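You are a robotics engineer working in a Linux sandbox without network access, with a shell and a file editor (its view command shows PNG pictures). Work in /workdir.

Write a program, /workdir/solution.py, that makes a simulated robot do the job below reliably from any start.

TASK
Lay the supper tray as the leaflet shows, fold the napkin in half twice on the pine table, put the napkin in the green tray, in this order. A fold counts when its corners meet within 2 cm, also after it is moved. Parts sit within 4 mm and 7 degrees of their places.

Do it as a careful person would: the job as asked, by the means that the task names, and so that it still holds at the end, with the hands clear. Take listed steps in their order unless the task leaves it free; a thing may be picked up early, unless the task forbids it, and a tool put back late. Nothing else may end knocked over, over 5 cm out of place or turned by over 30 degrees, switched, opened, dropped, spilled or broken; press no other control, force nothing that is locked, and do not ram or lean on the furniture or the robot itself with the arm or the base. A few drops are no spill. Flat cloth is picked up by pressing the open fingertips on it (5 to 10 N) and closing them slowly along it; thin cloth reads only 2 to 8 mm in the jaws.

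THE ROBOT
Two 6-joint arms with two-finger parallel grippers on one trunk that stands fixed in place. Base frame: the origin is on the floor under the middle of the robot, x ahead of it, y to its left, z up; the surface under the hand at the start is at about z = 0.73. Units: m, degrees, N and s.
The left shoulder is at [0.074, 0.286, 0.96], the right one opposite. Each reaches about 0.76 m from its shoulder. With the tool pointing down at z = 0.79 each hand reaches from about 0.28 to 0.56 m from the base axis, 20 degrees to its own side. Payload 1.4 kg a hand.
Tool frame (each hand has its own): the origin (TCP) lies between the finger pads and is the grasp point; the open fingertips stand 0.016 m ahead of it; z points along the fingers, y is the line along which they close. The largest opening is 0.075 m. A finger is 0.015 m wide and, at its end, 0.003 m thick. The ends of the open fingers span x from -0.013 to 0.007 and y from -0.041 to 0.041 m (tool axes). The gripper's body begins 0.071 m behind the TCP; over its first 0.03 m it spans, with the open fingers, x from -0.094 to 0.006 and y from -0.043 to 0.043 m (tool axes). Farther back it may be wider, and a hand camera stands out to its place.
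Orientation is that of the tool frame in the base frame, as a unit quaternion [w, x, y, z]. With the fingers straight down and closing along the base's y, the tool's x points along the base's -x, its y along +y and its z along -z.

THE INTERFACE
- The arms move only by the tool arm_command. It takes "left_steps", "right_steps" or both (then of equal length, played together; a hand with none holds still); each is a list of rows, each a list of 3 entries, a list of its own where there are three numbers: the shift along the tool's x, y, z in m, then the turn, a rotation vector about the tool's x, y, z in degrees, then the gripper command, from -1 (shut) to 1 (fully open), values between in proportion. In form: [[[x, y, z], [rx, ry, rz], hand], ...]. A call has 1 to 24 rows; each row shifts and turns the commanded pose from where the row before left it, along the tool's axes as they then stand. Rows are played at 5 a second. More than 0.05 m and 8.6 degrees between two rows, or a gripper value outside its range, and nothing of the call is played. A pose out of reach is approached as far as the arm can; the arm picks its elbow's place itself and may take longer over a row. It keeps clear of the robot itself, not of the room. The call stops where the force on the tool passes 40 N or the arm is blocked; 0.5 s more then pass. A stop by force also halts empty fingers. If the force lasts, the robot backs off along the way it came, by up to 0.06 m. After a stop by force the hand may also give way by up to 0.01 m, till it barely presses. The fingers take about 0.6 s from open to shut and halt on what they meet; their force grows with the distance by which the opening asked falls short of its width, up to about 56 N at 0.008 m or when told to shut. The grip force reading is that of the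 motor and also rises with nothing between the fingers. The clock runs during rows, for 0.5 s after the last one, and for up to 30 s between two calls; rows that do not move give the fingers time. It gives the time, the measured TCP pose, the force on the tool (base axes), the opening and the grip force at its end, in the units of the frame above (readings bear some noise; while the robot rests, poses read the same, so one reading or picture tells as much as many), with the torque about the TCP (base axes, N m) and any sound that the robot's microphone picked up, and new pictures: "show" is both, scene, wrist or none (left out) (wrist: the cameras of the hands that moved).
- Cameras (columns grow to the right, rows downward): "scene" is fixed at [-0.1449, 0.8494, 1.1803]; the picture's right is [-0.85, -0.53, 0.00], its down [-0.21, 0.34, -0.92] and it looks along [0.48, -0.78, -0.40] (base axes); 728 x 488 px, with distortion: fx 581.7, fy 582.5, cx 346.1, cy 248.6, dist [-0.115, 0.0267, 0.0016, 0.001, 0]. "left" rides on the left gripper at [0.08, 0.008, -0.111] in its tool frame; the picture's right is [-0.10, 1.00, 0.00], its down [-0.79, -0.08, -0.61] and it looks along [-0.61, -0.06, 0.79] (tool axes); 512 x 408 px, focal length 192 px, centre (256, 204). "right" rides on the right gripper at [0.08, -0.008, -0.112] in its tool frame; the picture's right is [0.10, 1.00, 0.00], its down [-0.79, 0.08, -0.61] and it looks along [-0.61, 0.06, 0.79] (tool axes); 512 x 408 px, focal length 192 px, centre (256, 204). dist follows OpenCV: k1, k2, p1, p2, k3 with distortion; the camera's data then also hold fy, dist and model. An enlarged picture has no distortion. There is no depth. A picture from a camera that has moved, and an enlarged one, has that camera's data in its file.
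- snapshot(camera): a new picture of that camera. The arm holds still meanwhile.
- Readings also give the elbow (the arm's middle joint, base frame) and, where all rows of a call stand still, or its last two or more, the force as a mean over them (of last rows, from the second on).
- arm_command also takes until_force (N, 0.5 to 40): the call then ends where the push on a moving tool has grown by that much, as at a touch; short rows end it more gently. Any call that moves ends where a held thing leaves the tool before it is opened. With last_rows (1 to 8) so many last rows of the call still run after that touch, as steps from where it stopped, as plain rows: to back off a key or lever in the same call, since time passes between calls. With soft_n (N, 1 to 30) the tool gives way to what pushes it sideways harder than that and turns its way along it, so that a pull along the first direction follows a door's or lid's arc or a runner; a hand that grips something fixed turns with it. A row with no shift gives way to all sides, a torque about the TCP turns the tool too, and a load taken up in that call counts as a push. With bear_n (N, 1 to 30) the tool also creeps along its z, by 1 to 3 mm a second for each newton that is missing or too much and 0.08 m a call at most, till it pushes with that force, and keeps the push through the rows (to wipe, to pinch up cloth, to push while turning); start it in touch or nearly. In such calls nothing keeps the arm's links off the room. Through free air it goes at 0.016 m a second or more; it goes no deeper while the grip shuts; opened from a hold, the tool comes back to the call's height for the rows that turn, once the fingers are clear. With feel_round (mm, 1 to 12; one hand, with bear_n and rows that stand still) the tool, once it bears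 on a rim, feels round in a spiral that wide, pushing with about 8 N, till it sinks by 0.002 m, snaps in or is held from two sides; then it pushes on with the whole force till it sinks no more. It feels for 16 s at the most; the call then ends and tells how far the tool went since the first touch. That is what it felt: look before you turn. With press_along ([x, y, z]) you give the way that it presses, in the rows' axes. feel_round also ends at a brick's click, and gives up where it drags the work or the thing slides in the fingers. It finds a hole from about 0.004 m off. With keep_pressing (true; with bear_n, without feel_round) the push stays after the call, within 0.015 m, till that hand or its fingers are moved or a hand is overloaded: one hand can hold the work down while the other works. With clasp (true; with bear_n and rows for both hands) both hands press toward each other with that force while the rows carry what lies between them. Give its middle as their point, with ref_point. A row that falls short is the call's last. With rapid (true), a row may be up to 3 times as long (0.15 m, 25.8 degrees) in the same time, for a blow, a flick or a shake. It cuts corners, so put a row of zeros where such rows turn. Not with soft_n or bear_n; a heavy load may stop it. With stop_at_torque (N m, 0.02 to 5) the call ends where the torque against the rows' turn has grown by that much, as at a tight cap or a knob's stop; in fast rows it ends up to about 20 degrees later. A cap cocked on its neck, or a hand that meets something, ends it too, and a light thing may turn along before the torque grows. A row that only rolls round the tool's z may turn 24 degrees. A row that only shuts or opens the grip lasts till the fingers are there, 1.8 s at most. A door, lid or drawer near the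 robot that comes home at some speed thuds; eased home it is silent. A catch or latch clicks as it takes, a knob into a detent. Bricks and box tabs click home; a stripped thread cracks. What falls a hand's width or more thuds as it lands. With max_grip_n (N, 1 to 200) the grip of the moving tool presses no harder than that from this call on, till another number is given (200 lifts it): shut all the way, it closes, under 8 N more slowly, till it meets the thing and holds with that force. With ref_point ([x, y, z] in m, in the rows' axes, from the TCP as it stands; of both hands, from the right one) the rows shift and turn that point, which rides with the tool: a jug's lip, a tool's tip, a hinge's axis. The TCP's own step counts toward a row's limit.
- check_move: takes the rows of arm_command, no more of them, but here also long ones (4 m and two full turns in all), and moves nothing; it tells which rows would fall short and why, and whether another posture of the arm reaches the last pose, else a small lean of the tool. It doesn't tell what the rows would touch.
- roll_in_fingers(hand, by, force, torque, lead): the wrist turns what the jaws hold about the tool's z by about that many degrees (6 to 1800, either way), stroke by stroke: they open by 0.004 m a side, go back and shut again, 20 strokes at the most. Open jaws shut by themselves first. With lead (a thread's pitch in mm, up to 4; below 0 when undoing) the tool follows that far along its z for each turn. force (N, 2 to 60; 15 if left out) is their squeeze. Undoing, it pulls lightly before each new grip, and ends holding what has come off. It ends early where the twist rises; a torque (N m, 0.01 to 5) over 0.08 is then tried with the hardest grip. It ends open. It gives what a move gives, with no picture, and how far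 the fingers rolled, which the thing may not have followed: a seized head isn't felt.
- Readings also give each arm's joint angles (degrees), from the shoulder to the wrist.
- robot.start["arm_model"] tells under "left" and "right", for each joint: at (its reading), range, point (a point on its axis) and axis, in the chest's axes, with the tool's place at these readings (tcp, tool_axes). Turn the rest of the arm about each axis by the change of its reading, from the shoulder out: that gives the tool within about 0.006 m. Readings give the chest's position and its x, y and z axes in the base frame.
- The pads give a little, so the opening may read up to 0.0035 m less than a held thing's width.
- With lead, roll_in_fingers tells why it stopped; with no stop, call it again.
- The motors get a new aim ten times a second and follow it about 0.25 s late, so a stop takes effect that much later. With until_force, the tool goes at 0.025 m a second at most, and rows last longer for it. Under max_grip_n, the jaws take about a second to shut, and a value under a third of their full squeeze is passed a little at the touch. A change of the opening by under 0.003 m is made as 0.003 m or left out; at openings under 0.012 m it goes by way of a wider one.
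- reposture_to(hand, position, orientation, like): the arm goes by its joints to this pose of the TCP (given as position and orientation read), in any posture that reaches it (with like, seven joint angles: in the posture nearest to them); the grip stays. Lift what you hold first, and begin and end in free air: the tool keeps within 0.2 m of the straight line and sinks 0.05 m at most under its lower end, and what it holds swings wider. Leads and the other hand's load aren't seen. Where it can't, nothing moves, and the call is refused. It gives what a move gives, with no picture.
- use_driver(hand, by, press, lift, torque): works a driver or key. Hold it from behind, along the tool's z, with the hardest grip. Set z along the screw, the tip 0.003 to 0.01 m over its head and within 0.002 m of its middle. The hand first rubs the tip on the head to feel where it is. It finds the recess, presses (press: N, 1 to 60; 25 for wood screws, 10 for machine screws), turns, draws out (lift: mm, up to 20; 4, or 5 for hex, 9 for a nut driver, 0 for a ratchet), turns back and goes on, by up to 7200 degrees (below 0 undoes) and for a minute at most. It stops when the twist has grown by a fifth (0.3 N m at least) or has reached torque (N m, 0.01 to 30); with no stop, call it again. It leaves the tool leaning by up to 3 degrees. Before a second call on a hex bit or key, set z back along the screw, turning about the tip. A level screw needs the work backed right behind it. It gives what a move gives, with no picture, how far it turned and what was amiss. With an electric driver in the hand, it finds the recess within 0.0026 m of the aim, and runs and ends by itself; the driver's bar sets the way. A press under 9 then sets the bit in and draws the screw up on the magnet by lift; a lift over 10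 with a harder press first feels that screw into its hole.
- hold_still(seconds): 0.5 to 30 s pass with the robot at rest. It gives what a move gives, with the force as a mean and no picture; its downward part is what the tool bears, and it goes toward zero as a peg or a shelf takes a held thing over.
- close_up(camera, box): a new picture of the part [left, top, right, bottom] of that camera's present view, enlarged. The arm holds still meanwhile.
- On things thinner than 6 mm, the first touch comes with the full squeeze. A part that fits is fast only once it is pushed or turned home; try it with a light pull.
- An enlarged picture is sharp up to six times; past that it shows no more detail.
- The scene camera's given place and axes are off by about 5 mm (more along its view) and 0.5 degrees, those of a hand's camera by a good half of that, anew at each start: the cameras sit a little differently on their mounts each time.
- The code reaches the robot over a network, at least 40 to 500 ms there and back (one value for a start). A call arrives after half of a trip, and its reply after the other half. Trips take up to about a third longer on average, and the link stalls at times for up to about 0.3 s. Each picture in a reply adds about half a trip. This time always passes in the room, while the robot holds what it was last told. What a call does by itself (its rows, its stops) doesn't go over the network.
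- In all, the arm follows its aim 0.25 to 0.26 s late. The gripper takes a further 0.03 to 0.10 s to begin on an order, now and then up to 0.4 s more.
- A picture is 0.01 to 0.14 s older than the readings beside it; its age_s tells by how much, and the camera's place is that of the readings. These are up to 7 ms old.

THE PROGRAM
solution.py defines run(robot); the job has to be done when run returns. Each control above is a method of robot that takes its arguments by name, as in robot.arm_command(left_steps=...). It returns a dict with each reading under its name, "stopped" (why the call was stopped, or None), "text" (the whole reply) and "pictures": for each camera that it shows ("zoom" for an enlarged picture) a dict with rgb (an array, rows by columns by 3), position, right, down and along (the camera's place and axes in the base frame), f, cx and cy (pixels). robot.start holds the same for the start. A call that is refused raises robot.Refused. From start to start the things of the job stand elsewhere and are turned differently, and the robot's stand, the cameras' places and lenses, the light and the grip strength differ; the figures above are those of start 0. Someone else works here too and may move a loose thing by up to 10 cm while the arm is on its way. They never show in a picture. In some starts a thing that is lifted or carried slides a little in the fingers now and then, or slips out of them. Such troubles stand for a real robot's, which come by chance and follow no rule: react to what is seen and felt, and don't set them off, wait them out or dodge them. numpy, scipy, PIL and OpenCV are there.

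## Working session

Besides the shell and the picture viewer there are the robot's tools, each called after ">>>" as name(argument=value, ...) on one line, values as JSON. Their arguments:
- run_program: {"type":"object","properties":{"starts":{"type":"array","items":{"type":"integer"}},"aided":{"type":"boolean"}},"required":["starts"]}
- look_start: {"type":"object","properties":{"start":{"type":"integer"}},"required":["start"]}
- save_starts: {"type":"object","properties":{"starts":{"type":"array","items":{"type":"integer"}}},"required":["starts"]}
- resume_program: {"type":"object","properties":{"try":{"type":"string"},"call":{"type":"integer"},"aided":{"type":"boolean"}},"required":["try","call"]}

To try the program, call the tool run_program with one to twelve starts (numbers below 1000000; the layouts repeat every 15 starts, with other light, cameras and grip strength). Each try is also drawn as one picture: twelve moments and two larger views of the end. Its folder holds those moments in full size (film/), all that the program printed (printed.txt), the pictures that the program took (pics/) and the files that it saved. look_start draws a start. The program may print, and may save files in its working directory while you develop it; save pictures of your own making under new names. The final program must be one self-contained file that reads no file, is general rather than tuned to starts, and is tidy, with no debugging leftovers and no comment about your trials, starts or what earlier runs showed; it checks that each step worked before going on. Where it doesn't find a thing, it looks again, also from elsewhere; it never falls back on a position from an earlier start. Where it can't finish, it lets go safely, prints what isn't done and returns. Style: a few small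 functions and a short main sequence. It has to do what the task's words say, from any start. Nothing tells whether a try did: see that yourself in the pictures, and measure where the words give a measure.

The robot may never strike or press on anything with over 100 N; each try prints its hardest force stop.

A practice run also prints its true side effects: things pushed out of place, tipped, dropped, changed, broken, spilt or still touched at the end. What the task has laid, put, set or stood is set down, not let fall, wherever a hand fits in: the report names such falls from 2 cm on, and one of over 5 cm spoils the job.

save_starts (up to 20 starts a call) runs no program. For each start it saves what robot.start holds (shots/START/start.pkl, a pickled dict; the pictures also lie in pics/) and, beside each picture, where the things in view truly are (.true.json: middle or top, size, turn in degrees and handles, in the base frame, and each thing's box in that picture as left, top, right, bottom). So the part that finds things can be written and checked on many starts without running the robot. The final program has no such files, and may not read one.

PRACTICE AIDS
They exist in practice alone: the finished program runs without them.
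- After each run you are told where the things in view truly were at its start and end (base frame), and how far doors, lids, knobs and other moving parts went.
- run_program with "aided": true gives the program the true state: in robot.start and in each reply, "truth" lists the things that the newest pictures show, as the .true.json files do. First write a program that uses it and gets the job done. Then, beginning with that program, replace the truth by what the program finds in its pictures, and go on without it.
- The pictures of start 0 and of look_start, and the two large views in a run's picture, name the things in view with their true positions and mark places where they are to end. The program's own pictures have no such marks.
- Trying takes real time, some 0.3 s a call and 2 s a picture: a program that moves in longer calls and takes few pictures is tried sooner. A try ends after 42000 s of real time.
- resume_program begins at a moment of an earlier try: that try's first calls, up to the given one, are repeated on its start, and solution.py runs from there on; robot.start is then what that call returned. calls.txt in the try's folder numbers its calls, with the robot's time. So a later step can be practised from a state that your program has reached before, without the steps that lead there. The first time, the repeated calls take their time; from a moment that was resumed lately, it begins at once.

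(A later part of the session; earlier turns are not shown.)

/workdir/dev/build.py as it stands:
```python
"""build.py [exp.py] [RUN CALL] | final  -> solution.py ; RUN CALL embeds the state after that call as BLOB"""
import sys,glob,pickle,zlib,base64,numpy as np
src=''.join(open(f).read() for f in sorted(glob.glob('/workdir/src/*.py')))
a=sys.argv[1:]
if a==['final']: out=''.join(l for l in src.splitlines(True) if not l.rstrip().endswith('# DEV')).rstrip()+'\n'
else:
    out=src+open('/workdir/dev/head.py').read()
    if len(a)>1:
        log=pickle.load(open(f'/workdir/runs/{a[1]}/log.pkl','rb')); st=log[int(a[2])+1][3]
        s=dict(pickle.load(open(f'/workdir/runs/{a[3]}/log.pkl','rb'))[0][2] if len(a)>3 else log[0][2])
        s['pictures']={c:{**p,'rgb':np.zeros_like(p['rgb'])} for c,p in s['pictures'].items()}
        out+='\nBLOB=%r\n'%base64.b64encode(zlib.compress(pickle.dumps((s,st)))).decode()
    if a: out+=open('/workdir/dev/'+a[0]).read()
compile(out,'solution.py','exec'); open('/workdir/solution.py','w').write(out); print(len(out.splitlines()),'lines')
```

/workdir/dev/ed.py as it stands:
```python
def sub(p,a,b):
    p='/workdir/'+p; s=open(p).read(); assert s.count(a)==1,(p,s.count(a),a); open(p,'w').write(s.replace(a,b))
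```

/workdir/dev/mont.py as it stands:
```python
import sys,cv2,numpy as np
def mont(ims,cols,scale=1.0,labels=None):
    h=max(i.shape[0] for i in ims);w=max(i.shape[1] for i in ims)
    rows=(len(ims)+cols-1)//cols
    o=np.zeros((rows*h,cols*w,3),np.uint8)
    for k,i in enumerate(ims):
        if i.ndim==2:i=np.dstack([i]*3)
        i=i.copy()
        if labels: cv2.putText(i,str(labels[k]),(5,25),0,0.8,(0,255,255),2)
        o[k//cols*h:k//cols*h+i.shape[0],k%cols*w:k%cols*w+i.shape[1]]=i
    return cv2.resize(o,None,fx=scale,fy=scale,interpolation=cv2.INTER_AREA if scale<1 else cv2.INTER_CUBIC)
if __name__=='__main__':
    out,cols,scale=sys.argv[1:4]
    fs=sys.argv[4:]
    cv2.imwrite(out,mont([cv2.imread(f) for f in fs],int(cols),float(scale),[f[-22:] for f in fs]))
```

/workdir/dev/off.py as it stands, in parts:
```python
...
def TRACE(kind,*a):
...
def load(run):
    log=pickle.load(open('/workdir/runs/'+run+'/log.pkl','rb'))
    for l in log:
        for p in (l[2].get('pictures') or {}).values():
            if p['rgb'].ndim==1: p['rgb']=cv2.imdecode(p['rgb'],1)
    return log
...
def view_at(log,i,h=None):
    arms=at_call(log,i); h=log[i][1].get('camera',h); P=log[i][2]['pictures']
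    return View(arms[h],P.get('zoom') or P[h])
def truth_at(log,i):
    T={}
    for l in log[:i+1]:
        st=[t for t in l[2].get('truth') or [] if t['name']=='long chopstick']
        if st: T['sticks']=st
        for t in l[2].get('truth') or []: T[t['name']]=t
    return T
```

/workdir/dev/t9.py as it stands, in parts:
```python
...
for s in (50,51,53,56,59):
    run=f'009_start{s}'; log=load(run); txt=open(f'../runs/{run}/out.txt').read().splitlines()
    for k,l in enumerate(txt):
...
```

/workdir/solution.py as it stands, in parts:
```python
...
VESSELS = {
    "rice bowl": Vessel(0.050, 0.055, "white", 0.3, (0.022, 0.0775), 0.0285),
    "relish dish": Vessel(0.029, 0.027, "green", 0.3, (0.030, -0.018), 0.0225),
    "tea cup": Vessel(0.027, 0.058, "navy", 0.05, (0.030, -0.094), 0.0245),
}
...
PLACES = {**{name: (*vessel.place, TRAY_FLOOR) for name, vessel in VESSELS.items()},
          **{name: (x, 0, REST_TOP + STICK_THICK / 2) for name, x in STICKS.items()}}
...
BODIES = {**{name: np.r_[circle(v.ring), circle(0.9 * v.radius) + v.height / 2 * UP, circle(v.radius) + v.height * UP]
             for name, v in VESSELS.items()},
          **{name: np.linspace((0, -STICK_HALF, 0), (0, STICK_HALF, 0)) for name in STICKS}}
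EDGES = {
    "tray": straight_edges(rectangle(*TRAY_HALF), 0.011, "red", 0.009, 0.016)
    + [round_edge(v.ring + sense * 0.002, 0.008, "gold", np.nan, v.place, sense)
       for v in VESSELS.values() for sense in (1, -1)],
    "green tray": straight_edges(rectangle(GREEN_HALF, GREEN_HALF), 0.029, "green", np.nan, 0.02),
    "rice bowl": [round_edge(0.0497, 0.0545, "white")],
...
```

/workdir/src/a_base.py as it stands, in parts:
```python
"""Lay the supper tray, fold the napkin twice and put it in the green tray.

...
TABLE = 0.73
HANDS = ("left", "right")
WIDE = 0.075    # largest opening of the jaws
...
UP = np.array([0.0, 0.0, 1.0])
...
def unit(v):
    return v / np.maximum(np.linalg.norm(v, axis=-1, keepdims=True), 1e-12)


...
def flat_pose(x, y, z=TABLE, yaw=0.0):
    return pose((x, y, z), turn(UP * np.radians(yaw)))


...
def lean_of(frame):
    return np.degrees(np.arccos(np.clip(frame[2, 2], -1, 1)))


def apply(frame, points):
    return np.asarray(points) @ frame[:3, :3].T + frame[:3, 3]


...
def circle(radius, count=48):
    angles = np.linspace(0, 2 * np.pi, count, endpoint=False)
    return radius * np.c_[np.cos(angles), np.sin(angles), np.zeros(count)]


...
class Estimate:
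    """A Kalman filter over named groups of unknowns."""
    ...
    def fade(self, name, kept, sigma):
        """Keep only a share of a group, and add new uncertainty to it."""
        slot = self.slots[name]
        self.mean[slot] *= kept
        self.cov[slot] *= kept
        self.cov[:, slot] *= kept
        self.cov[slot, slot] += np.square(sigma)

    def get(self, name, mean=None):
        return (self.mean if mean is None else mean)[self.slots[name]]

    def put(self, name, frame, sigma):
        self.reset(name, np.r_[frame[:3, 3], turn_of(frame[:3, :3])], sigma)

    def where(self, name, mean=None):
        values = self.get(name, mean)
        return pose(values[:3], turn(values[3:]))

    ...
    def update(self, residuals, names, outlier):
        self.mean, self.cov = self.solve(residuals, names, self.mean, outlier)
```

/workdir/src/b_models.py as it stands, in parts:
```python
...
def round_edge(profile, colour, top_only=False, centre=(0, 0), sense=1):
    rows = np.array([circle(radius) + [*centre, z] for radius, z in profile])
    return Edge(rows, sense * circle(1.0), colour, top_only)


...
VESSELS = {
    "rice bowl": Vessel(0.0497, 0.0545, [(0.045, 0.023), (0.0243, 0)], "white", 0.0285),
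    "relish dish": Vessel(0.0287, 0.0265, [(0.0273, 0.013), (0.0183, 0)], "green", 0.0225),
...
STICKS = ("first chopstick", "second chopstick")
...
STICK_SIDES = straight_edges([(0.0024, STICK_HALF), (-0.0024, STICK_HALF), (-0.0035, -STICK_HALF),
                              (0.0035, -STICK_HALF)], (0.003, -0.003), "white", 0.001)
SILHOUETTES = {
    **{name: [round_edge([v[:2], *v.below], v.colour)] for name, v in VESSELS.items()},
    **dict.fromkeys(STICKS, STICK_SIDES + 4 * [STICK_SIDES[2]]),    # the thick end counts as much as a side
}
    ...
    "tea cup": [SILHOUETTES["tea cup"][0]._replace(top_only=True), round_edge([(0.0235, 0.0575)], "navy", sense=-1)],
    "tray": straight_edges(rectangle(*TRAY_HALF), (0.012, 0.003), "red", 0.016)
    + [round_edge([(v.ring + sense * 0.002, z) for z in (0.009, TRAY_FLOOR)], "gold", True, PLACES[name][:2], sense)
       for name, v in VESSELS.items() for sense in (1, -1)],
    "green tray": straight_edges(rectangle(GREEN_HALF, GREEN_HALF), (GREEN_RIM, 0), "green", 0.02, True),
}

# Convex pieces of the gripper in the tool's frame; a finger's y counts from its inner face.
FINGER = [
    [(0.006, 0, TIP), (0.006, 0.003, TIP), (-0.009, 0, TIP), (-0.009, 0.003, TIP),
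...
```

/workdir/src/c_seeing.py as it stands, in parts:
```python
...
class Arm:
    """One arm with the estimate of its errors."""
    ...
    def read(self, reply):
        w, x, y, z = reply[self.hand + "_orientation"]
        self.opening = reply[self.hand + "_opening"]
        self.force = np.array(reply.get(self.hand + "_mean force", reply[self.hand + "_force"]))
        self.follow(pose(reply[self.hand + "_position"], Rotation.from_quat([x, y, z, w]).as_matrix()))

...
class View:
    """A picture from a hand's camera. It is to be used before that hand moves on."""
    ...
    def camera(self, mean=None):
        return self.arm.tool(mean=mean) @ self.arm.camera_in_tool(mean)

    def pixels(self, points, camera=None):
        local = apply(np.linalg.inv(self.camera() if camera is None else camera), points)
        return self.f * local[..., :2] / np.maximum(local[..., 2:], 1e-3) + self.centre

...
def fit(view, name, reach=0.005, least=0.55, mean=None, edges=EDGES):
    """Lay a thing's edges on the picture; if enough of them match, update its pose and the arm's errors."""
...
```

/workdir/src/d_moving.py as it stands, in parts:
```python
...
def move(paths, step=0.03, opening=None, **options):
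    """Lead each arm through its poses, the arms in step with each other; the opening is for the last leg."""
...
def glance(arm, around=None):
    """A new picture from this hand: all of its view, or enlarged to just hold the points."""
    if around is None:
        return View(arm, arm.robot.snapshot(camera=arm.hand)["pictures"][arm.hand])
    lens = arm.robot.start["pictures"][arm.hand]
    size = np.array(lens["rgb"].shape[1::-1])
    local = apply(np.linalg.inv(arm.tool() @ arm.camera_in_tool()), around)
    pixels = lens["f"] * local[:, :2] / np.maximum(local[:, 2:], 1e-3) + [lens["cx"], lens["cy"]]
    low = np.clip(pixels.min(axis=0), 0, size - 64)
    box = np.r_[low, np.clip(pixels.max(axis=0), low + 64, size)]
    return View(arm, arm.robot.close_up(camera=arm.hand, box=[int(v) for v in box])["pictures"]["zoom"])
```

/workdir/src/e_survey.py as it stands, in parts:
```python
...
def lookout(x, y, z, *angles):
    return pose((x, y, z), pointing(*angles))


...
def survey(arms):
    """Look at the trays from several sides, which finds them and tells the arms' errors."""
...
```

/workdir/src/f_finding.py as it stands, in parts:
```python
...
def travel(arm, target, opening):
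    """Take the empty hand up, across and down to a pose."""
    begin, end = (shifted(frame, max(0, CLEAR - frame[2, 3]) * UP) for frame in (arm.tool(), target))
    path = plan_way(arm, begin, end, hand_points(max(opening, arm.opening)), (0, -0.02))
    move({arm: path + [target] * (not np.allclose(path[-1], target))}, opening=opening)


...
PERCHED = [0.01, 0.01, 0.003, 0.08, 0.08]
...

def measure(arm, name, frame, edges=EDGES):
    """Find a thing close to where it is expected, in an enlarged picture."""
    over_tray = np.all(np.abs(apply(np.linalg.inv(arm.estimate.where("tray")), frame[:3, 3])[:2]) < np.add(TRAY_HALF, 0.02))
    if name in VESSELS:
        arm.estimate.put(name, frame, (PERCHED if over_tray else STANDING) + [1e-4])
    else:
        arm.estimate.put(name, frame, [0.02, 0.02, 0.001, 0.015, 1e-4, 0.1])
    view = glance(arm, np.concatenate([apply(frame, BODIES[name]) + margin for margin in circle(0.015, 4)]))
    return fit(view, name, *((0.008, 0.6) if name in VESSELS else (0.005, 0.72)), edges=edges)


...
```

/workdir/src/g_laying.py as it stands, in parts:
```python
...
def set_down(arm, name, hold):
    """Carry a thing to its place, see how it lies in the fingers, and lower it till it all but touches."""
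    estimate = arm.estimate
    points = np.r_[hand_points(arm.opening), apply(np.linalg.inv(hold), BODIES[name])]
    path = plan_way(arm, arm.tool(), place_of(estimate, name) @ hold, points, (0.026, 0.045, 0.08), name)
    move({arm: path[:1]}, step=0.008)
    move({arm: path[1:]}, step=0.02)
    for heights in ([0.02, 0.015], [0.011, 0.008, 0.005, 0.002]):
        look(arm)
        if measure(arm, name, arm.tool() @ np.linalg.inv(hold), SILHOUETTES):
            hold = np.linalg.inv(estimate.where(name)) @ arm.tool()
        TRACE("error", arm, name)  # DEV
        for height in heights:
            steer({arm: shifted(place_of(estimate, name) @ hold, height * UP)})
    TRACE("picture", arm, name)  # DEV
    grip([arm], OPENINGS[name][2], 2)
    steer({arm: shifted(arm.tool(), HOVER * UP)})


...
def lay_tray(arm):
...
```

View /workdir/dev/m1.jpg

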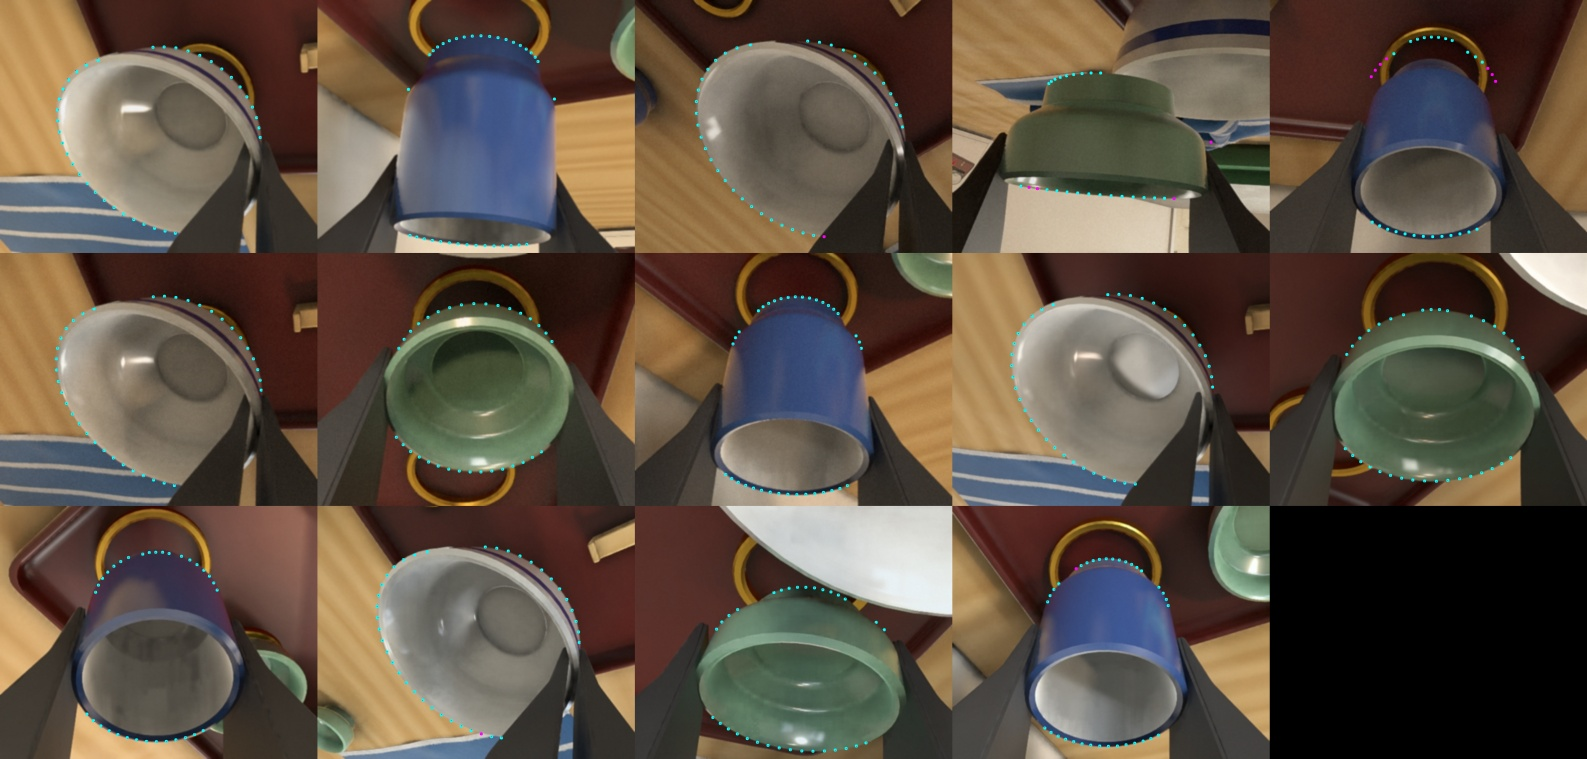

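```bash
cd /workdir/dev; cat > t10.py <<'EOF'
from off import *
import copy
VERB[0]=False; TRACE_=TRACE
cases={}
for s in (50,51,53,56,59):
    run=f'009_start{s}'; log=load(run); txt=open(f'../runs/{run}/out.txt').read().splitlines(); last=None
    for k,l in enumerate(txt):
        if 'close_up' in l and 'fit r' in txt[k+1] and 'ERR' in txt[k+2]:
            i=int(l.split()[0][1:]); name=next(n for n in PLACES if n in txt[k+1]); fin='FINAL' in txt[k+2]
            if last==name and not fin: continue
            last=name
            v0=view_at(log,i-1); e=v0.arm.estimate; e.put(name,view_at(log,i).arm.estimate.where(name),PERCHED+[1e-4]); e.fade('right slack',1,[.002]*3+[.003]*3); e.fade('tray',1,[0]*6); fit(v0,'tray',.006)
            v=View(v0.arm,log[i][2]['pictures']['zoom']); T=truth_at(log,i); tr=T['supper tray']; W=np.linalg.inv(flat_pose(*tr['centre'][:2],TABLE,tr['yaw']+90))
            if name in VESSELS: cases.setdefault((name,fin),[]).append((v,copy.deepcopy(e.__dict__),apply(W,T[name]['centre']),T[name]['tilt']))
def test(name,fin,edges,tag):
    R=[]
    for v,st,c,tilt in cases[name,fin]:
        e=v.arm.estimate; e.__dict__.update(copy.deepcopy(st)); ok=fit(v,name,.008,.6,edges={name:edges}); L=np.linalg.inv(e.where('tray'))@e.where(name)
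        d=apply(L,[0,0,VESSELS[name].height/2+.0003])-c; ray=unit((e.get(name)[:3]-v.camera()[:3,3])*[1,1,0])
        R.append([ok,d@ray*1e3,d@np.cross(UP,ray)*1e3,d[2]*1e3,lean_of(L)-tilt])
    print(name,'placed' if fin else 'held',tag,np.mean(R,0).round(1),np.std(R,0)[1:].round(1))
for fin in (False,True):
    for n in VESSELS: test(n,fin,EDGES[n],'rim'); test(n,fin,SILHOUETTES[n],'sil')
    for r in (.044,.043): test('rice bowl',fin,[round_edge([(.0497,.0545),(r,.023)],'white')],r)
    test('rice bowl',fin,[round_edge([(.0497,.0545),(.045,.023)],'white',True)],'top')
EOF
python3 t10.py | sed 's/  */ /g'
```

```text
rice bowl held rim [ 1. -0.7 -0.1 -1.4 -0.2] [1. 0.3 0.9 0.9]
rice bowl held sil [ 1. 2.2 -0.7 -2.7 1.2] [0.4 0.3 0.5 1.7]
relish dish held rim [ 1. -3.9 0.1 -1.2 3.9] [1.1 0.9 1.4 2.6]
relish dish held sil [ 1. 0.1 -0.1 -2.4 0.8] [1.6 0.4 1.8 1. ]
tea cup held rim [ 1. 0.8 -0. -2. 0.5] [1.1 0.5 0.6 0.5]
tea cup held sil [ 1. -1.3 0.3 -0.9 2. ] [4.8 0.6 3.2 1.2]
rice bowl held 0.044 [ 1. 1.1 -0.5 -2.2 0.5] [0.5 0.3 0.4 1.6]
rice bowl held 0.043 [ 1. -0.1 -0.3 -1.7 -0.1] [0.5 0.3 0.6 1.3]
rice bowl held top [ 1. -0. -0.3 -1.8 -0.3] [1.3 0.3 1.2 1.1]
rice bowl placed rim [ 1. -0.9 -0.2 -0.5 0.4] [0.3 0.4 0.4 0.7]
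rice bowl placed sil [ 1. 1.9 -0.2 -2.2 3.4] [1.5 0.6 0.5 2.8]
relish dish placed rim [ 1. -2.2 0.3 0.5 1.3] [1.2 0.7 0.5 1.7]
relish dish placed sil [ 1. -1.3 0.3 -0. 1.4] [0.9 0.7 0.4 0.6]
tea cup placed rim [ 1. -0.7 -0.2 -0.7 1. ] [0.8 0.5 0.7 0.5]
tea cup placed sil [ 1. -1.3 0. -0.4 1.6] [0.6 0.8 0.6 0.9]
rice bowl placed 0.044 [ 1. 0.7 -0.1 -1.7 2. ] [1.3 0.6 0.5 2.1]
rice bowl placed 0.043 [ 1. -0.8 -0.2 -0.6 0.4] [0.4 0.4 0.4 0.8]
rice bowl placed top [ 1. -0.8 -0.1 -0.7 0.5] [0.3 0.5 0.3 1. ]
```

```bash
cd /workdir; python3 - <<'EOF'
import sys; sys.path.insert(0,'/workdir/dev')
from ed import sub
s=open('src/b_models.py').read()
a=s.index('SILHOUETTES = {'); b=s.index('    "tray": straight_edges')
s=s[:a]+'''BODIES = {**{name: np.concatenate(round_edge([v[:2], *v.below], v.colour).rows) for name, v in VESSELS.items()},
          **dict.fromkeys(STICKS, np.concatenate([side.rows[0] for side in STICK_SIDES]))}
EDGES = {
    **{name: [round_edge([v[:2], *v.below], v.colour)] for name, v in VESSELS.items()},
    "tea cup": [round_edge([(0.0267, 0.0575), (0.0255, 0.013)], "navy", True),
                round_edge([(0.0235, 0.0575)], "navy", sense=-1)],
    **dict.fromkeys(STICKS, STICK_SIDES + 4 * [STICK_SIDES[2]]),    # the thick end counts as much as a side
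'''+s[b:]
open('src/b_models.py','w').write(s)
sub('src/b_models.py','[(0.045, 0.023),','[(0.043, 0.023),')
sub('src/b_models.py','''"green", 0.02, True),
}
''','''"green", 0.02, True),
}
# On bare wood the dish is known by its rim alone, as its glossy wall mirrors the wood.
ON_WOOD = {**EDGES, "relish dish": [round_edge([VESSELS["relish dish"][:2]], "green")]}
''')
sub('src/f_finding.py','def measure(arm, name, frame, edges=EDGES):','def measure(arm, name, frame):')
sub('src/f_finding.py','edges=edges)','edges=EDGES if over_tray else ON_WOOD)')
sub('src/g_laying.py',', SILHOUETTES)',')')
sub('src/g_laying.py','[0.011, 0.008, 0.005, 0.002]','[0.011, 0.007, 0.004, 0.0015 if name in STICKS else 0]')
EOF
cat > dev/e7.py <<'EOF'
def main(r):
    est=Estimate(); arms=[Arm(r,h,est) for h in HANDS]; r.arms=arms; left,right=arms
    survey(arms)
    move({left:[lookout(.33,.4,.93,0,0)]})
    lay_tray(right)
    travel(right,lookout(.33,-.28,.93,0,0),WIDE); r.snapshot(camera='right')
EOF
cat > dev/sum.sh <<'EOF'
#!/bin/bash
# sum.sh RUNPREFIX : tray stage summary
for d in /workdir/runs/$1_start*; do echo "== ${d##*start} $(grep '^#.* t=' $d/out.txt | tail -1 | cut -d' ' -f1,2)"; grep -A1 FINAL $d/out.txt | grep ERR | sed 's/  */ /g; s/ERR //; s/rice \|relish \|tea \|chopstick//g; s/est-true/e/; s/true-place/p/; s/\[ /[/g; s/ yaw.*//' | paste -s -d';'; grep -E "Trying|Failed:|Error" $d/out.txt | cut -c1-150; done
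EOF
chmod +x dev/sum.sh; python3 dev/build.py e7.py
```

```text
1028 lines
```

>>> run_program(starts=[45,56,49,52,54,57,58,46], aided=true)

```text
start 45: the program ran to its end; ended at 287 s after 247 calls; force stops 0; side effects: none; picture: runs/012_start45/film.png
truly, at the start (base frame, m): rice bowl middle [0.555, -0.229, 0.757], turned 175.0 degrees; relish dish middle [0.62, -0.396, 0.743], turned 120.0 degrees; tea cup middle [0.498, -0.352, 0.759], turned 41.0 degrees; long chopstick middle [0.271, 0.068, 0.747], turned 75.0 degrees; long chopstick middle [0.308, 0.058, 0.747], turned 75.0 degrees; napkin middle [0.53, 0.02, 0.73], its own corners [[0.693, -0.151, 0.731], [0.698, 0.172, 0.731], [0.376, 0.184, 0.731], [0.37, -0.138, 0.731]], 100% lying open; pine table top [0.598, -0.01, 0.73], turned 90.0 degrees; basket top [0.486, 0.309, 0.735], turned -77.0 degrees; chopstick stand middle [0.29, 0.063, 0.736], turned -105.0 degrees; supper tray middle [0.333, -0.285, 0.742], turned -90.0 degrees; green tray middle [0.486, 0.309, 0.745], turned -77.0 degrees
truly, at the end (base frame, m): rice bowl middle [0.355, -0.206, 0.762], turned 176.0 degrees; relish dish middle [0.362, -0.304, 0.748], turned -166.0 degrees; tea cup middle [0.362, -0.378, 0.764], turned 26.0 degrees; long chopstick middle [0.281, -0.285, 0.753], turned 90.0 degrees; long chopstick middle [0.267, -0.284, 0.753], turned 90.0 degrees; napkin middle [0.53, 0.02, 0.73], its own corners [[0.693, -0.151, 0.731], [0.698, 0.172, 0.731], [0.376, 0.184, 0.731], [0.37, -0.138, 0.731]], 100% lying open; pine table top [0.598, -0.01, 0.73], turned 90.0 degrees; basket top [0.486, 0.309, 0.735], turned -77.0 degrees; supper tray middle [0.333, -0.285, 0.742], turned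 -90.0 degrees; green tray middle [0.486, 0.309, 0.745], turned -77.0 degrees; chopstick stand middle [0.29, 0.063, 0.736], turned -105.0 degrees

start 56: the program ran to its end; ended at 216 s after 244 calls; force stops 0; side effects: none; picture: runs/012_start56/film.png
truly, at the start (base frame, m): rice bowl middle [0.57, -0.18, 0.757], turned -69.0 degrees; relish dish middle [0.514, -0.416, 0.743], turned 4.0 degrees; tea cup middle [0.516, -0.33, 0.759], turned -162.0 degrees; long chopstick middle [0.223, 0.01, 0.747], turned 101.0 degrees; long chopstick middle [0.26, 0.017, 0.747], turned 101.0 degrees; napkin middle [0.452, 0.048, 0.73], its own corners [[0.608, -0.129, 0.731], [0.627, 0.193, 0.731], [0.305, 0.218, 0.731], [0.286, -0.104, 0.731]], 100% lying open; pine table top [0.548, -0.01, 0.73], turned 90.0 degrees; basket top [0.296, 0.334, 0.735], turned -92.0 degrees; chopstick stand middle [0.242, 0.013, 0.736], turned -79.0 degrees; supper tray middle [0.283, -0.285, 0.742], turned -90.0 degrees; green tray middle [0.296, 0.334, 0.745], turned -92.0 degrees
truly, at the end (base frame, m): rice bowl middle [0.306, -0.207, 0.762], turned -73.0 degrees; relish dish middle [0.313, -0.302, 0.748], turned -58.0 degrees; tea cup middle [0.313, -0.378, 0.764], turned -162.0 degrees; long chopstick middle [0.219, -0.285, 0.753], turned 90.0 degrees; long chopstick middle [0.234, -0.284, 0.753], turned 90.0 degrees; napkin middle [0.452, 0.048, 0.73], its own corners [[0.608, -0.129, 0.731], [0.627, 0.193, 0.731], [0.305, 0.218, 0.731], [0.286, -0.104, 0.731]], 100% lying open; pine table top [0.548, -0.01, 0.73], turned 90.0 degrees; basket top [0.296, 0.334, 0.735], turned -92.0 degrees; supper tray middle [0.283, -0.285, 0.742], turned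 -90.0 degrees; green tray middle [0.296, 0.334, 0.745], turned -92.0 degrees; chopstick stand middle [0.242, 0.013, 0.736], turned -79.0 degrees

start 49: the program ran to its end; ended at 226 s after 221 calls; force stops 0; side effects: none; picture: runs/012_start49/film.png
truly, at the start (base frame, m): rice bowl middle [0.593, -0.245, 0.757], turned -170.0 degrees; relish dish middle [0.555, -0.375, 0.743], turned 107.0 degrees; tea cup middle [0.656, -0.368, 0.759], turned 129.0 degrees; long chopstick middle [0.318, -0.061, 0.747], turned 112.0 degrees; long chopstick middle [0.354, -0.047, 0.747], turned 112.0 degrees; napkin middle [0.572, -0.002, 0.731], its own corners [[0.726, -0.18, 0.731], [0.748, 0.142, 0.731], [0.426, 0.169, 0.735], [0.405, -0.153, 0.731]], 100% lying open; pine table top [0.648, -0.06, 0.73], turned 90.0 degrees; basket top [0.424, 0.273, 0.735], turned -80.0 degrees; supper tray middle [0.383, -0.335, 0.742], turned -90.0 degrees; chopstick stand middle [0.336, -0.054, 0.736], turned -68.0 degrees; green tray middle [0.424, 0.273, 0.745], turned -80.0 degrees
truly, at the end (base frame, m): rice bowl middle [0.404, -0.256, 0.762], turned -168.0 degrees; relish dish middle [0.414, -0.352, 0.748], turned 108.0 degrees; tea cup middle [0.656, -0.368, 0.759], turned 129.0 degrees; long chopstick middle [0.318, -0.061, 0.747], turned 112.0 degrees; long chopstick middle [0.354, -0.047, 0.747], turned 112.0 degrees; napkin middle [0.572, -0.002, 0.731], its own corners [[0.726, -0.18, 0.731], [0.748, 0.142, 0.731], [0.426, 0.169, 0.735], [0.405, -0.153, 0.731]], 100% lying open; pine table top [0.648, -0.06, 0.73], turned 90.0 degrees; basket top [0.424, 0.273, 0.735], turned -80.0 degrees; supper tray middle [0.383, -0.335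, 0.742], turned -90.0 degrees; green tray middle [0.424, 0.273, 0.745], turned -80.0 degrees; chopstick stand middle [0.336, -0.054, 0.736], turned -68.0 degrees

start 52: the program ran to its end; ended at 194 s after 224 calls; force stops 0; side effects: none; picture: runs/012_start52/film.png
truly, at the start (base frame, m): rice bowl middle [0.62, -0.2, 0.757], turned -170.0 degrees; relish dish middle [0.544, -0.357, 0.743], turned 109.0 degrees; tea cup middle [0.695, -0.385, 0.759], turned 22.0 degrees; long chopstick middle [0.29, 0.008, 0.747], turned 87.0 degrees; long chopstick middle [0.328, 0.005, 0.747], turned 87.0 degrees; napkin middle [0.507, 0.036, 0.731], its own corners [[0.673, -0.132, 0.731], [0.672, 0.191, 0.731], [0.351, 0.195, 0.735], [0.35, -0.124, 0.731]], 100% lying open; pine table top [0.648, -0.01, 0.73], turned 90.0 degrees; basket top [0.482, 0.301, 0.735], turned -89.0 degrees; chopstick stand middle [0.309, 0.006, 0.736], turned -93.0 degrees; supper tray middle [0.383, -0.285, 0.742], turned -90.0 degrees; green tray middle [0.482, 0.301, 0.745], turned -89.0 degrees
truly, at the end (base frame, m): rice bowl middle [0.405, -0.206, 0.762], turned -168.0 degrees; relish dish middle [0.412, -0.301, 0.748], turned 114.0 degrees; tea cup middle [0.695, -0.385, 0.759], turned 22.0 degrees; long chopstick middle [0.29, 0.008, 0.747], turned 87.0 degrees; long chopstick middle [0.328, 0.005, 0.747], turned 87.0 degrees; napkin middle [0.507, 0.036, 0.731], its own corners [[0.673, -0.132, 0.731], [0.672, 0.191, 0.731], [0.351, 0.195, 0.735], [0.35, -0.124, 0.731]], 100% lying open; pine table top [0.648, -0.01, 0.73], turned 90.0 degrees; basket top [0.482, 0.301, 0.735], turned -89.0 degrees; supper tray middle [0.383, -0.285,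 0.742], turned -90.0 degrees; green tray middle [0.482, 0.301, 0.745], turned -89.0 degrees; chopstick stand middle [0.309, 0.006, 0.736], turned -93.0 degrees

start 54: the program ran to its end; ended at 196 s after 202 calls; force stops 0; side effects: none; picture: runs/012_start54/film.png
truly, at the start (base frame, m): rice bowl middle [0.616, -0.17, 0.757], turned 131.0 degrees; relish dish middle [0.693, -0.307, 0.743], turned 80.0 degrees; tea cup middle [0.561, -0.358, 0.759], turned -165.0 degrees; long chopstick middle [0.319, 0.01, 0.747], turned 93.0 degrees; long chopstick middle [0.357, 0.012, 0.747], turned 93.0 degrees; napkin middle [0.54, 0.046, 0.732], its own corners [[0.688, -0.137, 0.731], [0.719, 0.184, 0.731], [0.404, 0.191, 0.768], [0.368, -0.093, 0.734]], 100% lying open; pine table top [0.648, -0.01, 0.73], turned 90.0 degrees; basket top [0.452, 0.296, 0.735], turned -90.0 degrees; chopstick stand middle [0.338, 0.011, 0.736], turned -87.0 degrees; supper tray middle [0.383, -0.285, 0.742], turned -90.0 degrees; green tray middle [0.452, 0.296, 0.745], turned -90.0 degrees
truly, at the end (base frame, m): rice bowl middle [0.406, -0.206, 0.762], turned 133.0 degrees; relish dish middle [0.413, -0.305, 0.748], turned 156.0 degrees; tea cup middle [0.414, -0.379, 0.764], turned -165.0 degrees; long chopstick middle [0.317, -0.286, 0.753], turned 90.0 degrees; long chopstick middle [0.331, -0.285, 0.753], turned 90.0 degrees; napkin middle [0.54, 0.046, 0.732], its own corners [[0.688, -0.137, 0.731], [0.719, 0.184, 0.731], [0.404, 0.191, 0.768], [0.368, -0.093, 0.734]], 100% lying open; pine table top [0.648, -0.01, 0.73], turned 90.0 degrees; basket top [0.452, 0.296, 0.735], turned -90.0 degrees; supper tray middle [0.383, -0.285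, 0.742], turned -90.0 degrees; green tray middle [0.452, 0.296, 0.745], turned -90.0 degrees; chopstick stand middle [0.338, 0.011, 0.736], turned -87.0 degrees

start 57: the program ran to its end; ended at 205 s after 338 calls; force stops 0; side effects: none; picture: runs/012_start57/film.png
truly, at the start (base frame, m): rice bowl middle [0.494, -0.279, 0.757], turned 98.0 degrees; relish dish middle [0.625, -0.34, 0.743], turned -23.0 degrees; tea cup middle [0.429, -0.463, 0.759], turned -127.0 degrees; long chopstick middle [0.204, -0.093, 0.747], turned 101.0 degrees; long chopstick middle [0.241, -0.086, 0.747], turned 101.0 degrees; napkin middle [0.46, -0.045, 0.733], its own corners [[0.608, -0.227, 0.731], [0.638, 0.094, 0.731], [0.33, 0.125, 0.761], [0.288, -0.188, 0.731]], 100% lying open; pine table top [0.548, -0.11, 0.73], turned 90.0 degrees; basket top [0.413, 0.203, 0.735], turned -70.0 degrees; chopstick stand middle [0.222, -0.09, 0.736], turned -79.0 degrees; supper tray middle [0.283, -0.385, 0.742], turned -90.0 degrees; green tray middle [0.413, 0.203, 0.745], turned -70.0 degrees
truly, at the end (base frame, m): rice bowl middle [0.306, -0.307, 0.762], turned 99.0 degrees; relish dish middle [0.312, -0.401, 0.748], turned -68.0 degrees; tea cup middle [0.311, -0.479, 0.764], turned -126.0 degrees; long chopstick middle [0.204, -0.093, 0.747], turned 101.0 degrees; long chopstick middle [0.241, -0.086, 0.747], turned 101.0 degrees; napkin middle [0.46, -0.045, 0.733], its own corners [[0.608, -0.227, 0.731], [0.638, 0.094, 0.731], [0.33, 0.125, 0.761], [0.288, -0.188, 0.731]], 100% lying open; pine table top [0.548, -0.11, 0.73], turned 90.0 degrees; basket top [0.413, 0.203, 0.735], turned -70.0 degrees; chopstick stand middle [0.222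, -0.09, 0.736], turned -79.0 degrees; green tray middle [0.413, 0.203, 0.745], turned -70.0 degrees; supper tray middle [0.283, -0.385, 0.742], turned -90.0 degrees

start 58: the program ran to its end; ended at 225 s after 222 calls; force stops 0; side effects: none; picture: runs/012_start58/film.png
truly, at the start (base frame, m): rice bowl middle [0.527, -0.175, 0.757], turned 95.0 degrees; relish dish middle [0.569, -0.304, 0.743], turned 71.0 degrees; tea cup middle [0.519, -0.417, 0.759], turned -30.0 degrees; long chopstick middle [0.225, 0.083, 0.747], turned 114.0 degrees; long chopstick middle [0.26, 0.098, 0.747], turned 114.0 degrees; napkin middle [0.453, 0.034, 0.731], its own corners [[0.646, -0.102, 0.731], [0.589, 0.216, 0.731], [0.271, 0.164, 0.731], [0.328, -0.147, 0.741]], 100% lying open; pine table top [0.548, -0.01, 0.73], turned 90.0 degrees; basket top [0.353, 0.321, 0.735], turned -91.0 degrees; supper tray middle [0.283, -0.285, 0.742], turned -90.0 degrees; chopstick stand middle [0.242, 0.091, 0.736], turned -66.0 degrees; green tray middle [0.353, 0.321, 0.745], turned -91.0 degrees
truly, at the end (base frame, m): rice bowl middle [0.306, -0.208, 0.762], turned 97.0 degrees; relish dish middle [0.314, -0.302, 0.748], turned 87.0 degrees; tea cup middle [0.519, -0.417, 0.759], turned -30.0 degrees; long chopstick middle [0.225, 0.083, 0.747], turned 114.0 degrees; long chopstick middle [0.26, 0.098, 0.747], turned 114.0 degrees; napkin middle [0.453, 0.034, 0.731], its own corners [[0.646, -0.102, 0.731], [0.589, 0.216, 0.731], [0.271, 0.164, 0.731], [0.328, -0.147, 0.741]], 100% lying open; pine table top [0.548, -0.01, 0.73], turned 90.0 degrees; basket top [0.353, 0.321, 0.735], turned -91.0 degrees; supper tray middle [0.283,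 -0.285, 0.742], turned -90.0 degrees; green tray middle [0.353, 0.321, 0.745], turned -91.0 degrees; chopstick stand middle [0.242, 0.091, 0.736], turned -66.0 degrees

start 46: the program ran to its end; ended at 232 s after 274 calls; force stops 0; side effects: none; picture: runs/012_start46/film.png
truly, at the start (base frame, m): rice bowl middle [0.477, -0.196, 0.757], turned 130.0 degrees; relish dish middle [0.606, -0.365, 0.743], turned -120.0 degrees; tea cup middle [0.466, -0.363, 0.759], turned 29.0 degrees; long chopstick middle [0.221, 0.05, 0.747], turned 74.0 degrees; long chopstick middle [0.257, 0.04, 0.747], turned 74.0 degrees; napkin middle [0.42, 0.042, 0.734], its own corners [[0.575, -0.134, 0.731], [0.593, 0.187, 0.731], [0.283, 0.211, 0.759], [0.253, -0.107, 0.731]], 100% lying open; pine table top [0.548, -0.01, 0.73], turned 90.0 degrees; basket top [0.294, 0.297, 0.735], turned -102.0 degrees; chopstick stand middle [0.239, 0.045, 0.736], turned -106.0 degrees; supper tray middle [0.283, -0.285, 0.742], turned -90.0 degrees; green tray middle [0.294, 0.297, 0.745], turned -102.0 degrees
truly, at the end (base frame, m): rice bowl middle [0.306, -0.207, 0.762], turned 130.0 degrees; relish dish middle [0.312, -0.301, 0.748], turned -166.0 degrees; tea cup middle [0.313, -0.379, 0.764], turned -11.0 degrees; long chopstick middle [0.219, -0.285, 0.753], turned 90.0 degrees; long chopstick middle [0.257, 0.04, 0.747], turned 74.0 degrees; napkin middle [0.42, 0.042, 0.734], its own corners [[0.575, -0.134, 0.731], [0.593, 0.187, 0.731], [0.283, 0.211, 0.759], [0.253, -0.107, 0.731]], 100% lying open; pine table top [0.548, -0.01, 0.73], turned 90.0 degrees; basket top [0.294, 0.297, 0.735], turned -102.0 degrees; supper tray middle [0.283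, -0.285, 0.742], turned -90.0 degrees; green tray middle [0.294, 0.297, 0.745], turned -102.0 degrees; chopstick stand middle [0.239, 0.045, 0.736], turned -106.0 degrees
```

```bash
cd /workdir; dev/sum.sh 012
```

```text
== 45 #246 t=286.1
 bowl e [-1.4 -0.1 -0.2] p [-0.5 1. -0.2] tilt 0.4 0; dish e [0.1 -0.5 -0.9] p [-1. -1. -0.2] tilt 0.6 0; cup e [-0.4 -0.6 -0.6] p [-1. 1. 0.3] tilt 1.1 0; first  e [0.6 0.8 0.1] p [0. 0. 0.] tilt 0.1 0; second  e [0.8 0.1 0.2] p [-2. 0. 0.] tilt 0.1 0
Trying the rice bowl again: the rice bowl is no longer there
== 46 #272 t=229.6
 bowl e [-0.5 -0.2 -0.5] p [0.5 -0. -0.2] tilt 0.7 0; dish e [0.4 1. -0.7] p [-1. 2. -0.2] tilt 2.2 0; cup e [-0.7 -0.4 0.1] p [0. -0. 0.3] tilt 1.1 0; first  e [0.7 -0.7 0. ] p [-2. 0. 0.] tilt 0.0 0
Trying the tea cup again: the tea cup is no longer there
Trying the first chopstick again: the first chopstick is no longer there
Trying the first chopstick again: the first chopstick is no longer there
Trying the first chopstick again: the first chopstick is no longer there
Trying the second chopstick again: the second chopstick is no longer there
<run_path>.Failed: the second chopstick was not found
== 49 #219 t=224.9
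 bowl e [-0.3 -0. 0.1] p [-1.5 1. -0.2] tilt 0.9 0
<run_path>.Failed: the relish dish is not in its place
== 52 #222 t=194.0
 bowl e [-0.4 0.1 -0. ] p [-0.5 1. -0.2] tilt 1.0 0
<run_path>.Failed: the relish dish is not in its place
== 54 #201 t=195.7
 bowl e [-0.8 0.1 -0.8] p [0.5 1. -0.2] tilt 0.8 0; dish e [0.3 0.7 -0.9] p [-0. -2. -0.2] tilt 0.7 0; cup e [0.5 -0.7 -0.5] p [1. -0. 0.3] tilt 1.6 0; first  e [0.7 -0.7 0.1] p [-2. -1. 0.] tilt 0.1 0; second  e [0.7 -0.8 0.1] p [-2. 0. 0.] tilt 0.1 0
== 56 #243 t=215.7
 bowl e [-1. -0.1 -1.2] p [0.5 -0. -0.2] tilt 0.3 0; dish e [-1.2 0.5 0.4] p [0. 1. -0.2] tilt 0.3 0; cup e [-0.7 -0.9 -0.8] p [0. 1. 0.3] tilt 0.6 0; first  e [0.8 -1. -0. ] p [0. 0. 0.] tilt 0.0 0; second  e [0.2 -1.3 0.1] p [1. 1. 0.] tilt 0.0 0
Trying the first chopstick again: the first chopstick is no longer there
== 57 #312 t=198.7
 bowl e [0.4 1.4 -0.6] p [0.5 0. -0.2] tilt 0.5 0; dish e [-0.1 1.9 -0.7] p [-1. 2. -0.2] tilt 2.0 0; cup e [0.1 -0.4 0. ] p [-2. 0. 0.3] tilt 0.6 0
Trying the first chopstick again: the first chopstick can't be reached
Trying the first chopstick again: the first chopstick is no longer there
Trying the first chopstick again: the first chopstick can't be reached
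Trying the first chopstick again: the first chopstick is no longer there
Trying the first chopstick again: the first chopstick can't be reached
Trying the first chopstick again: the first chopstick can't be reached
<run_path>.Failed: the first chopstick is not in its place
== 58 #220 t=224.2
 bowl e [-0.8 -0.4 -0.6] p [0.5 -1. -0.2] tilt 0.7 0
<run_path>.Failed: the relish dish is not in its place
```

```bash
cd /workdir; for s in 49 52 58; do grep -B2 "off relish" runs/012_start$s/out.txt | grep -v "^--\|FINAL\|ERR" | sed -n 2,7p | sed 's/  */ /g; s/{.*}//' | cut -c1-130; done; for s in 46 56 57; do echo == $s; grep -B2 "no longer" runs/012_start$s/out.txt | grep -v "^--\|Trying" | sed 's/  */ /g; s/{.*}//; s/arm .*//' | paste -s -d' '; done; sed -n '/plan first/,$p' runs/012_start54/out.txt | grep "steer\|ERR\|plan\|off" | sed 's/  */ /g; s/chopstick//;s/tilt [0-9.]* [0-9]* yaw.*//' | paste -s -d' ' | sed 's/ERR/\nERR/g; s/steer//g'
```

```text
#71 close_up 
 fit r relish dish 48 48 43 0.19 arm [-0. -0.1 0. ] [-0. -0. -0.] at [ 0.414 -0.3538 0.7337] [6.2 1.1 0.6]
 off relish dish [ 0.4 1.9 -1.3] 6.3
#101 close_up 
 fit r relish dish 48 48 42 0.19 arm [-0.1 -0.1 0. ] [-0. -0. -0.] at [ 0.4148 -0.354 0.7334] [6.4 1.2 0.6]
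 off relish dish [ 1.2 1.6 -1.6] 6.6
#74 close_up 
 fit r relish dish 48 48 42 0.27 arm [-0. -0.1 0. ] [-0. -0. -0.] at [ 0.4144 -0.3034 0.7332] [7. 1.2 0.2]
 off relish dish [ 0.3 1.7 -1.8] 7.1
#104 close_up 
 fit r relish dish 48 48 42 0.27 arm [ 0. -0.1 0. ] [-0. -0. 0.] at [ 0.4136 -0.3032 0.7335] [6.7 1.2 0.2]
 off relish dish [-0.6 2. -1.6] 6.8
#72 close_up 
 fit r relish dish 48 48 43 0.27 arm [ 0. -0. 0.] [-0. -0. 0.] at [ 0.3134 -0.3055 0.7332] [ 6.6 1.4 -0.1]
 off relish dish [-0.4 0.9 -1.8] 6.7
#102 close_up 
 fit r relish dish 48 48 42 0.26 arm [-0. 0. 0.] [-0. -0. -0.] at [ 0.3145 -0.3059 0.7332] [ 6.5 1.2 -0.1]
 off relish dish [ 0.7 0.5 -1.8] 6.6
== 46
 fit r tray 36 36 36 0.09  #80 close_up  #149 close_up   fit r first chopstick 88 46 46 0.15  #172 close_up   fit r first chopstick 88 58 58 0.08  #195 close_up   fit r first chopstick 88 55 55 0.09  #254 close_up   fit r second chopstick 88 42 40 0.35 
== 56
#152 close_up   fit r first chopstick 88 40 40 0.08 
== 57
#202 close_up   fit r first chopstick 75 16 16 0.14  #279 close_up   fit r first chopstick 85 39 38 0.12 
 plan first  1.46 tilt 0 spins 0 0   [0.6 0.4 1.4]   [ 0.4 0.6 -0.7]   [-0.4 1. 1.3]  
ERR first  est-true [-1.5 1.2 0.3] true-place [ -2. 295. -6.]   
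ERR first  est-true [ 0.6 -0.6 -2.1] true-place [ 0. 2. 29.]    [1.8 2.1 2.5]   [-1.8 -1.7 -1.3]  
ERR first  est-true [ 1.2 0.2 -1.3] true-place [-3. -2. 16.]    [-0.1 0.7 -0. ]   [1. 0.6 0.6]   [ 0.6 -0. -0.3]   [-0.6 -0.5 -0.1]  
ERR first  est-true [ 0.2 -0.8 10.7] true-place [-2. -1. 4.]    [-1.3 -1.2 -3.8]  off first  [-1.3 -1.7 0.1] 0.1  
ERR first  est-true [ 0.7 -0.7 0.1] true-place [-2. -1. 0.]   off second  [ 23.8 299.4 -5.9] 0.3  plan second  1.61 tilt 0 spins 0 0   [3. 2.3 3.4]   [-1.2 1. -0.7]   [-1. 1.2 -0.3]  
ERR second  est-true [-0.1 1.4 0.5] true-place [ 24. 297. -6.]   
ERR second  est-true [ 1.7 -1.1 -2.8] true-place [-4. 0. 28.]    [1.7 0.9 2.6]   [-0.9 0.5 -0.7]  
ERR second  est-true [ 0.8 -0.4 -2.1] true-place [-2. 0. 17.]    [ 1. 0.7 -0.1]   [1.2 0.3 0.8]   [-0.6 -0.5 -0.4]   [-1.2 -0.5 -0.3]  
ERR second  est-true [ 0.8 -0.4 10.9] true-place [-2. 0. 4.]    [-1.7 0.3 -4.5]  off second  [-1.3 -0.8 0.1] 0.1  
ERR second  est-true [ 0.7 -0.8 0.1] true-place [-2. 0. 0.] 
```

```bash
cd /workdir/dev; cat > t11.py <<'EOF'
from off import *
VERB[0]=False; R=[]
for s,i,n in ((49,71,'relish dish'),(46,80,'tea cup'),(46,149,STICKS[0]),(46,172,STICKS[0]),(46,254,STICKS[1]),(56,152,STICKS[0]),(57,202,STICKS[0]),(57,279,STICKS[0])):
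    log=load(f'012_start{s}'); v=view_at(log,i); e=v.arm.estimate; im=np.uint8(v.rgb[...,::-1]).copy()
    for p in v.pixels(apply(e.where(n),BODIES[n])): cv2.circle(im,tuple(np.int32(p).tolist()),1,(0,0,255),-1)
    print(fit(v,n,.008 if n in VESSELS else .005),getattr(TRACE,'last',0)); R.append(im)
cv2.imwrite('m1.jpg',mont(R,4,.78))
EOF
python3 t11.py
```

```text
True ('relish dish', 48, 48, 43, 0.19)
False ('relish dish', 48, 48, 43, 0.19)
False ('first chopstick', 88, 46, 46, 0.15)
True ('first chopstick', 88, 58, 58, 0.08)
False ('second chopstick', 88, 42, 40, 0.35)
False ('first chopstick', 88, 40, 40, 0.08)
False ('first chopstick', 75, 16, 16, 0.14)
False ('first chopstick', 85, 39, 38, 0.12)
```

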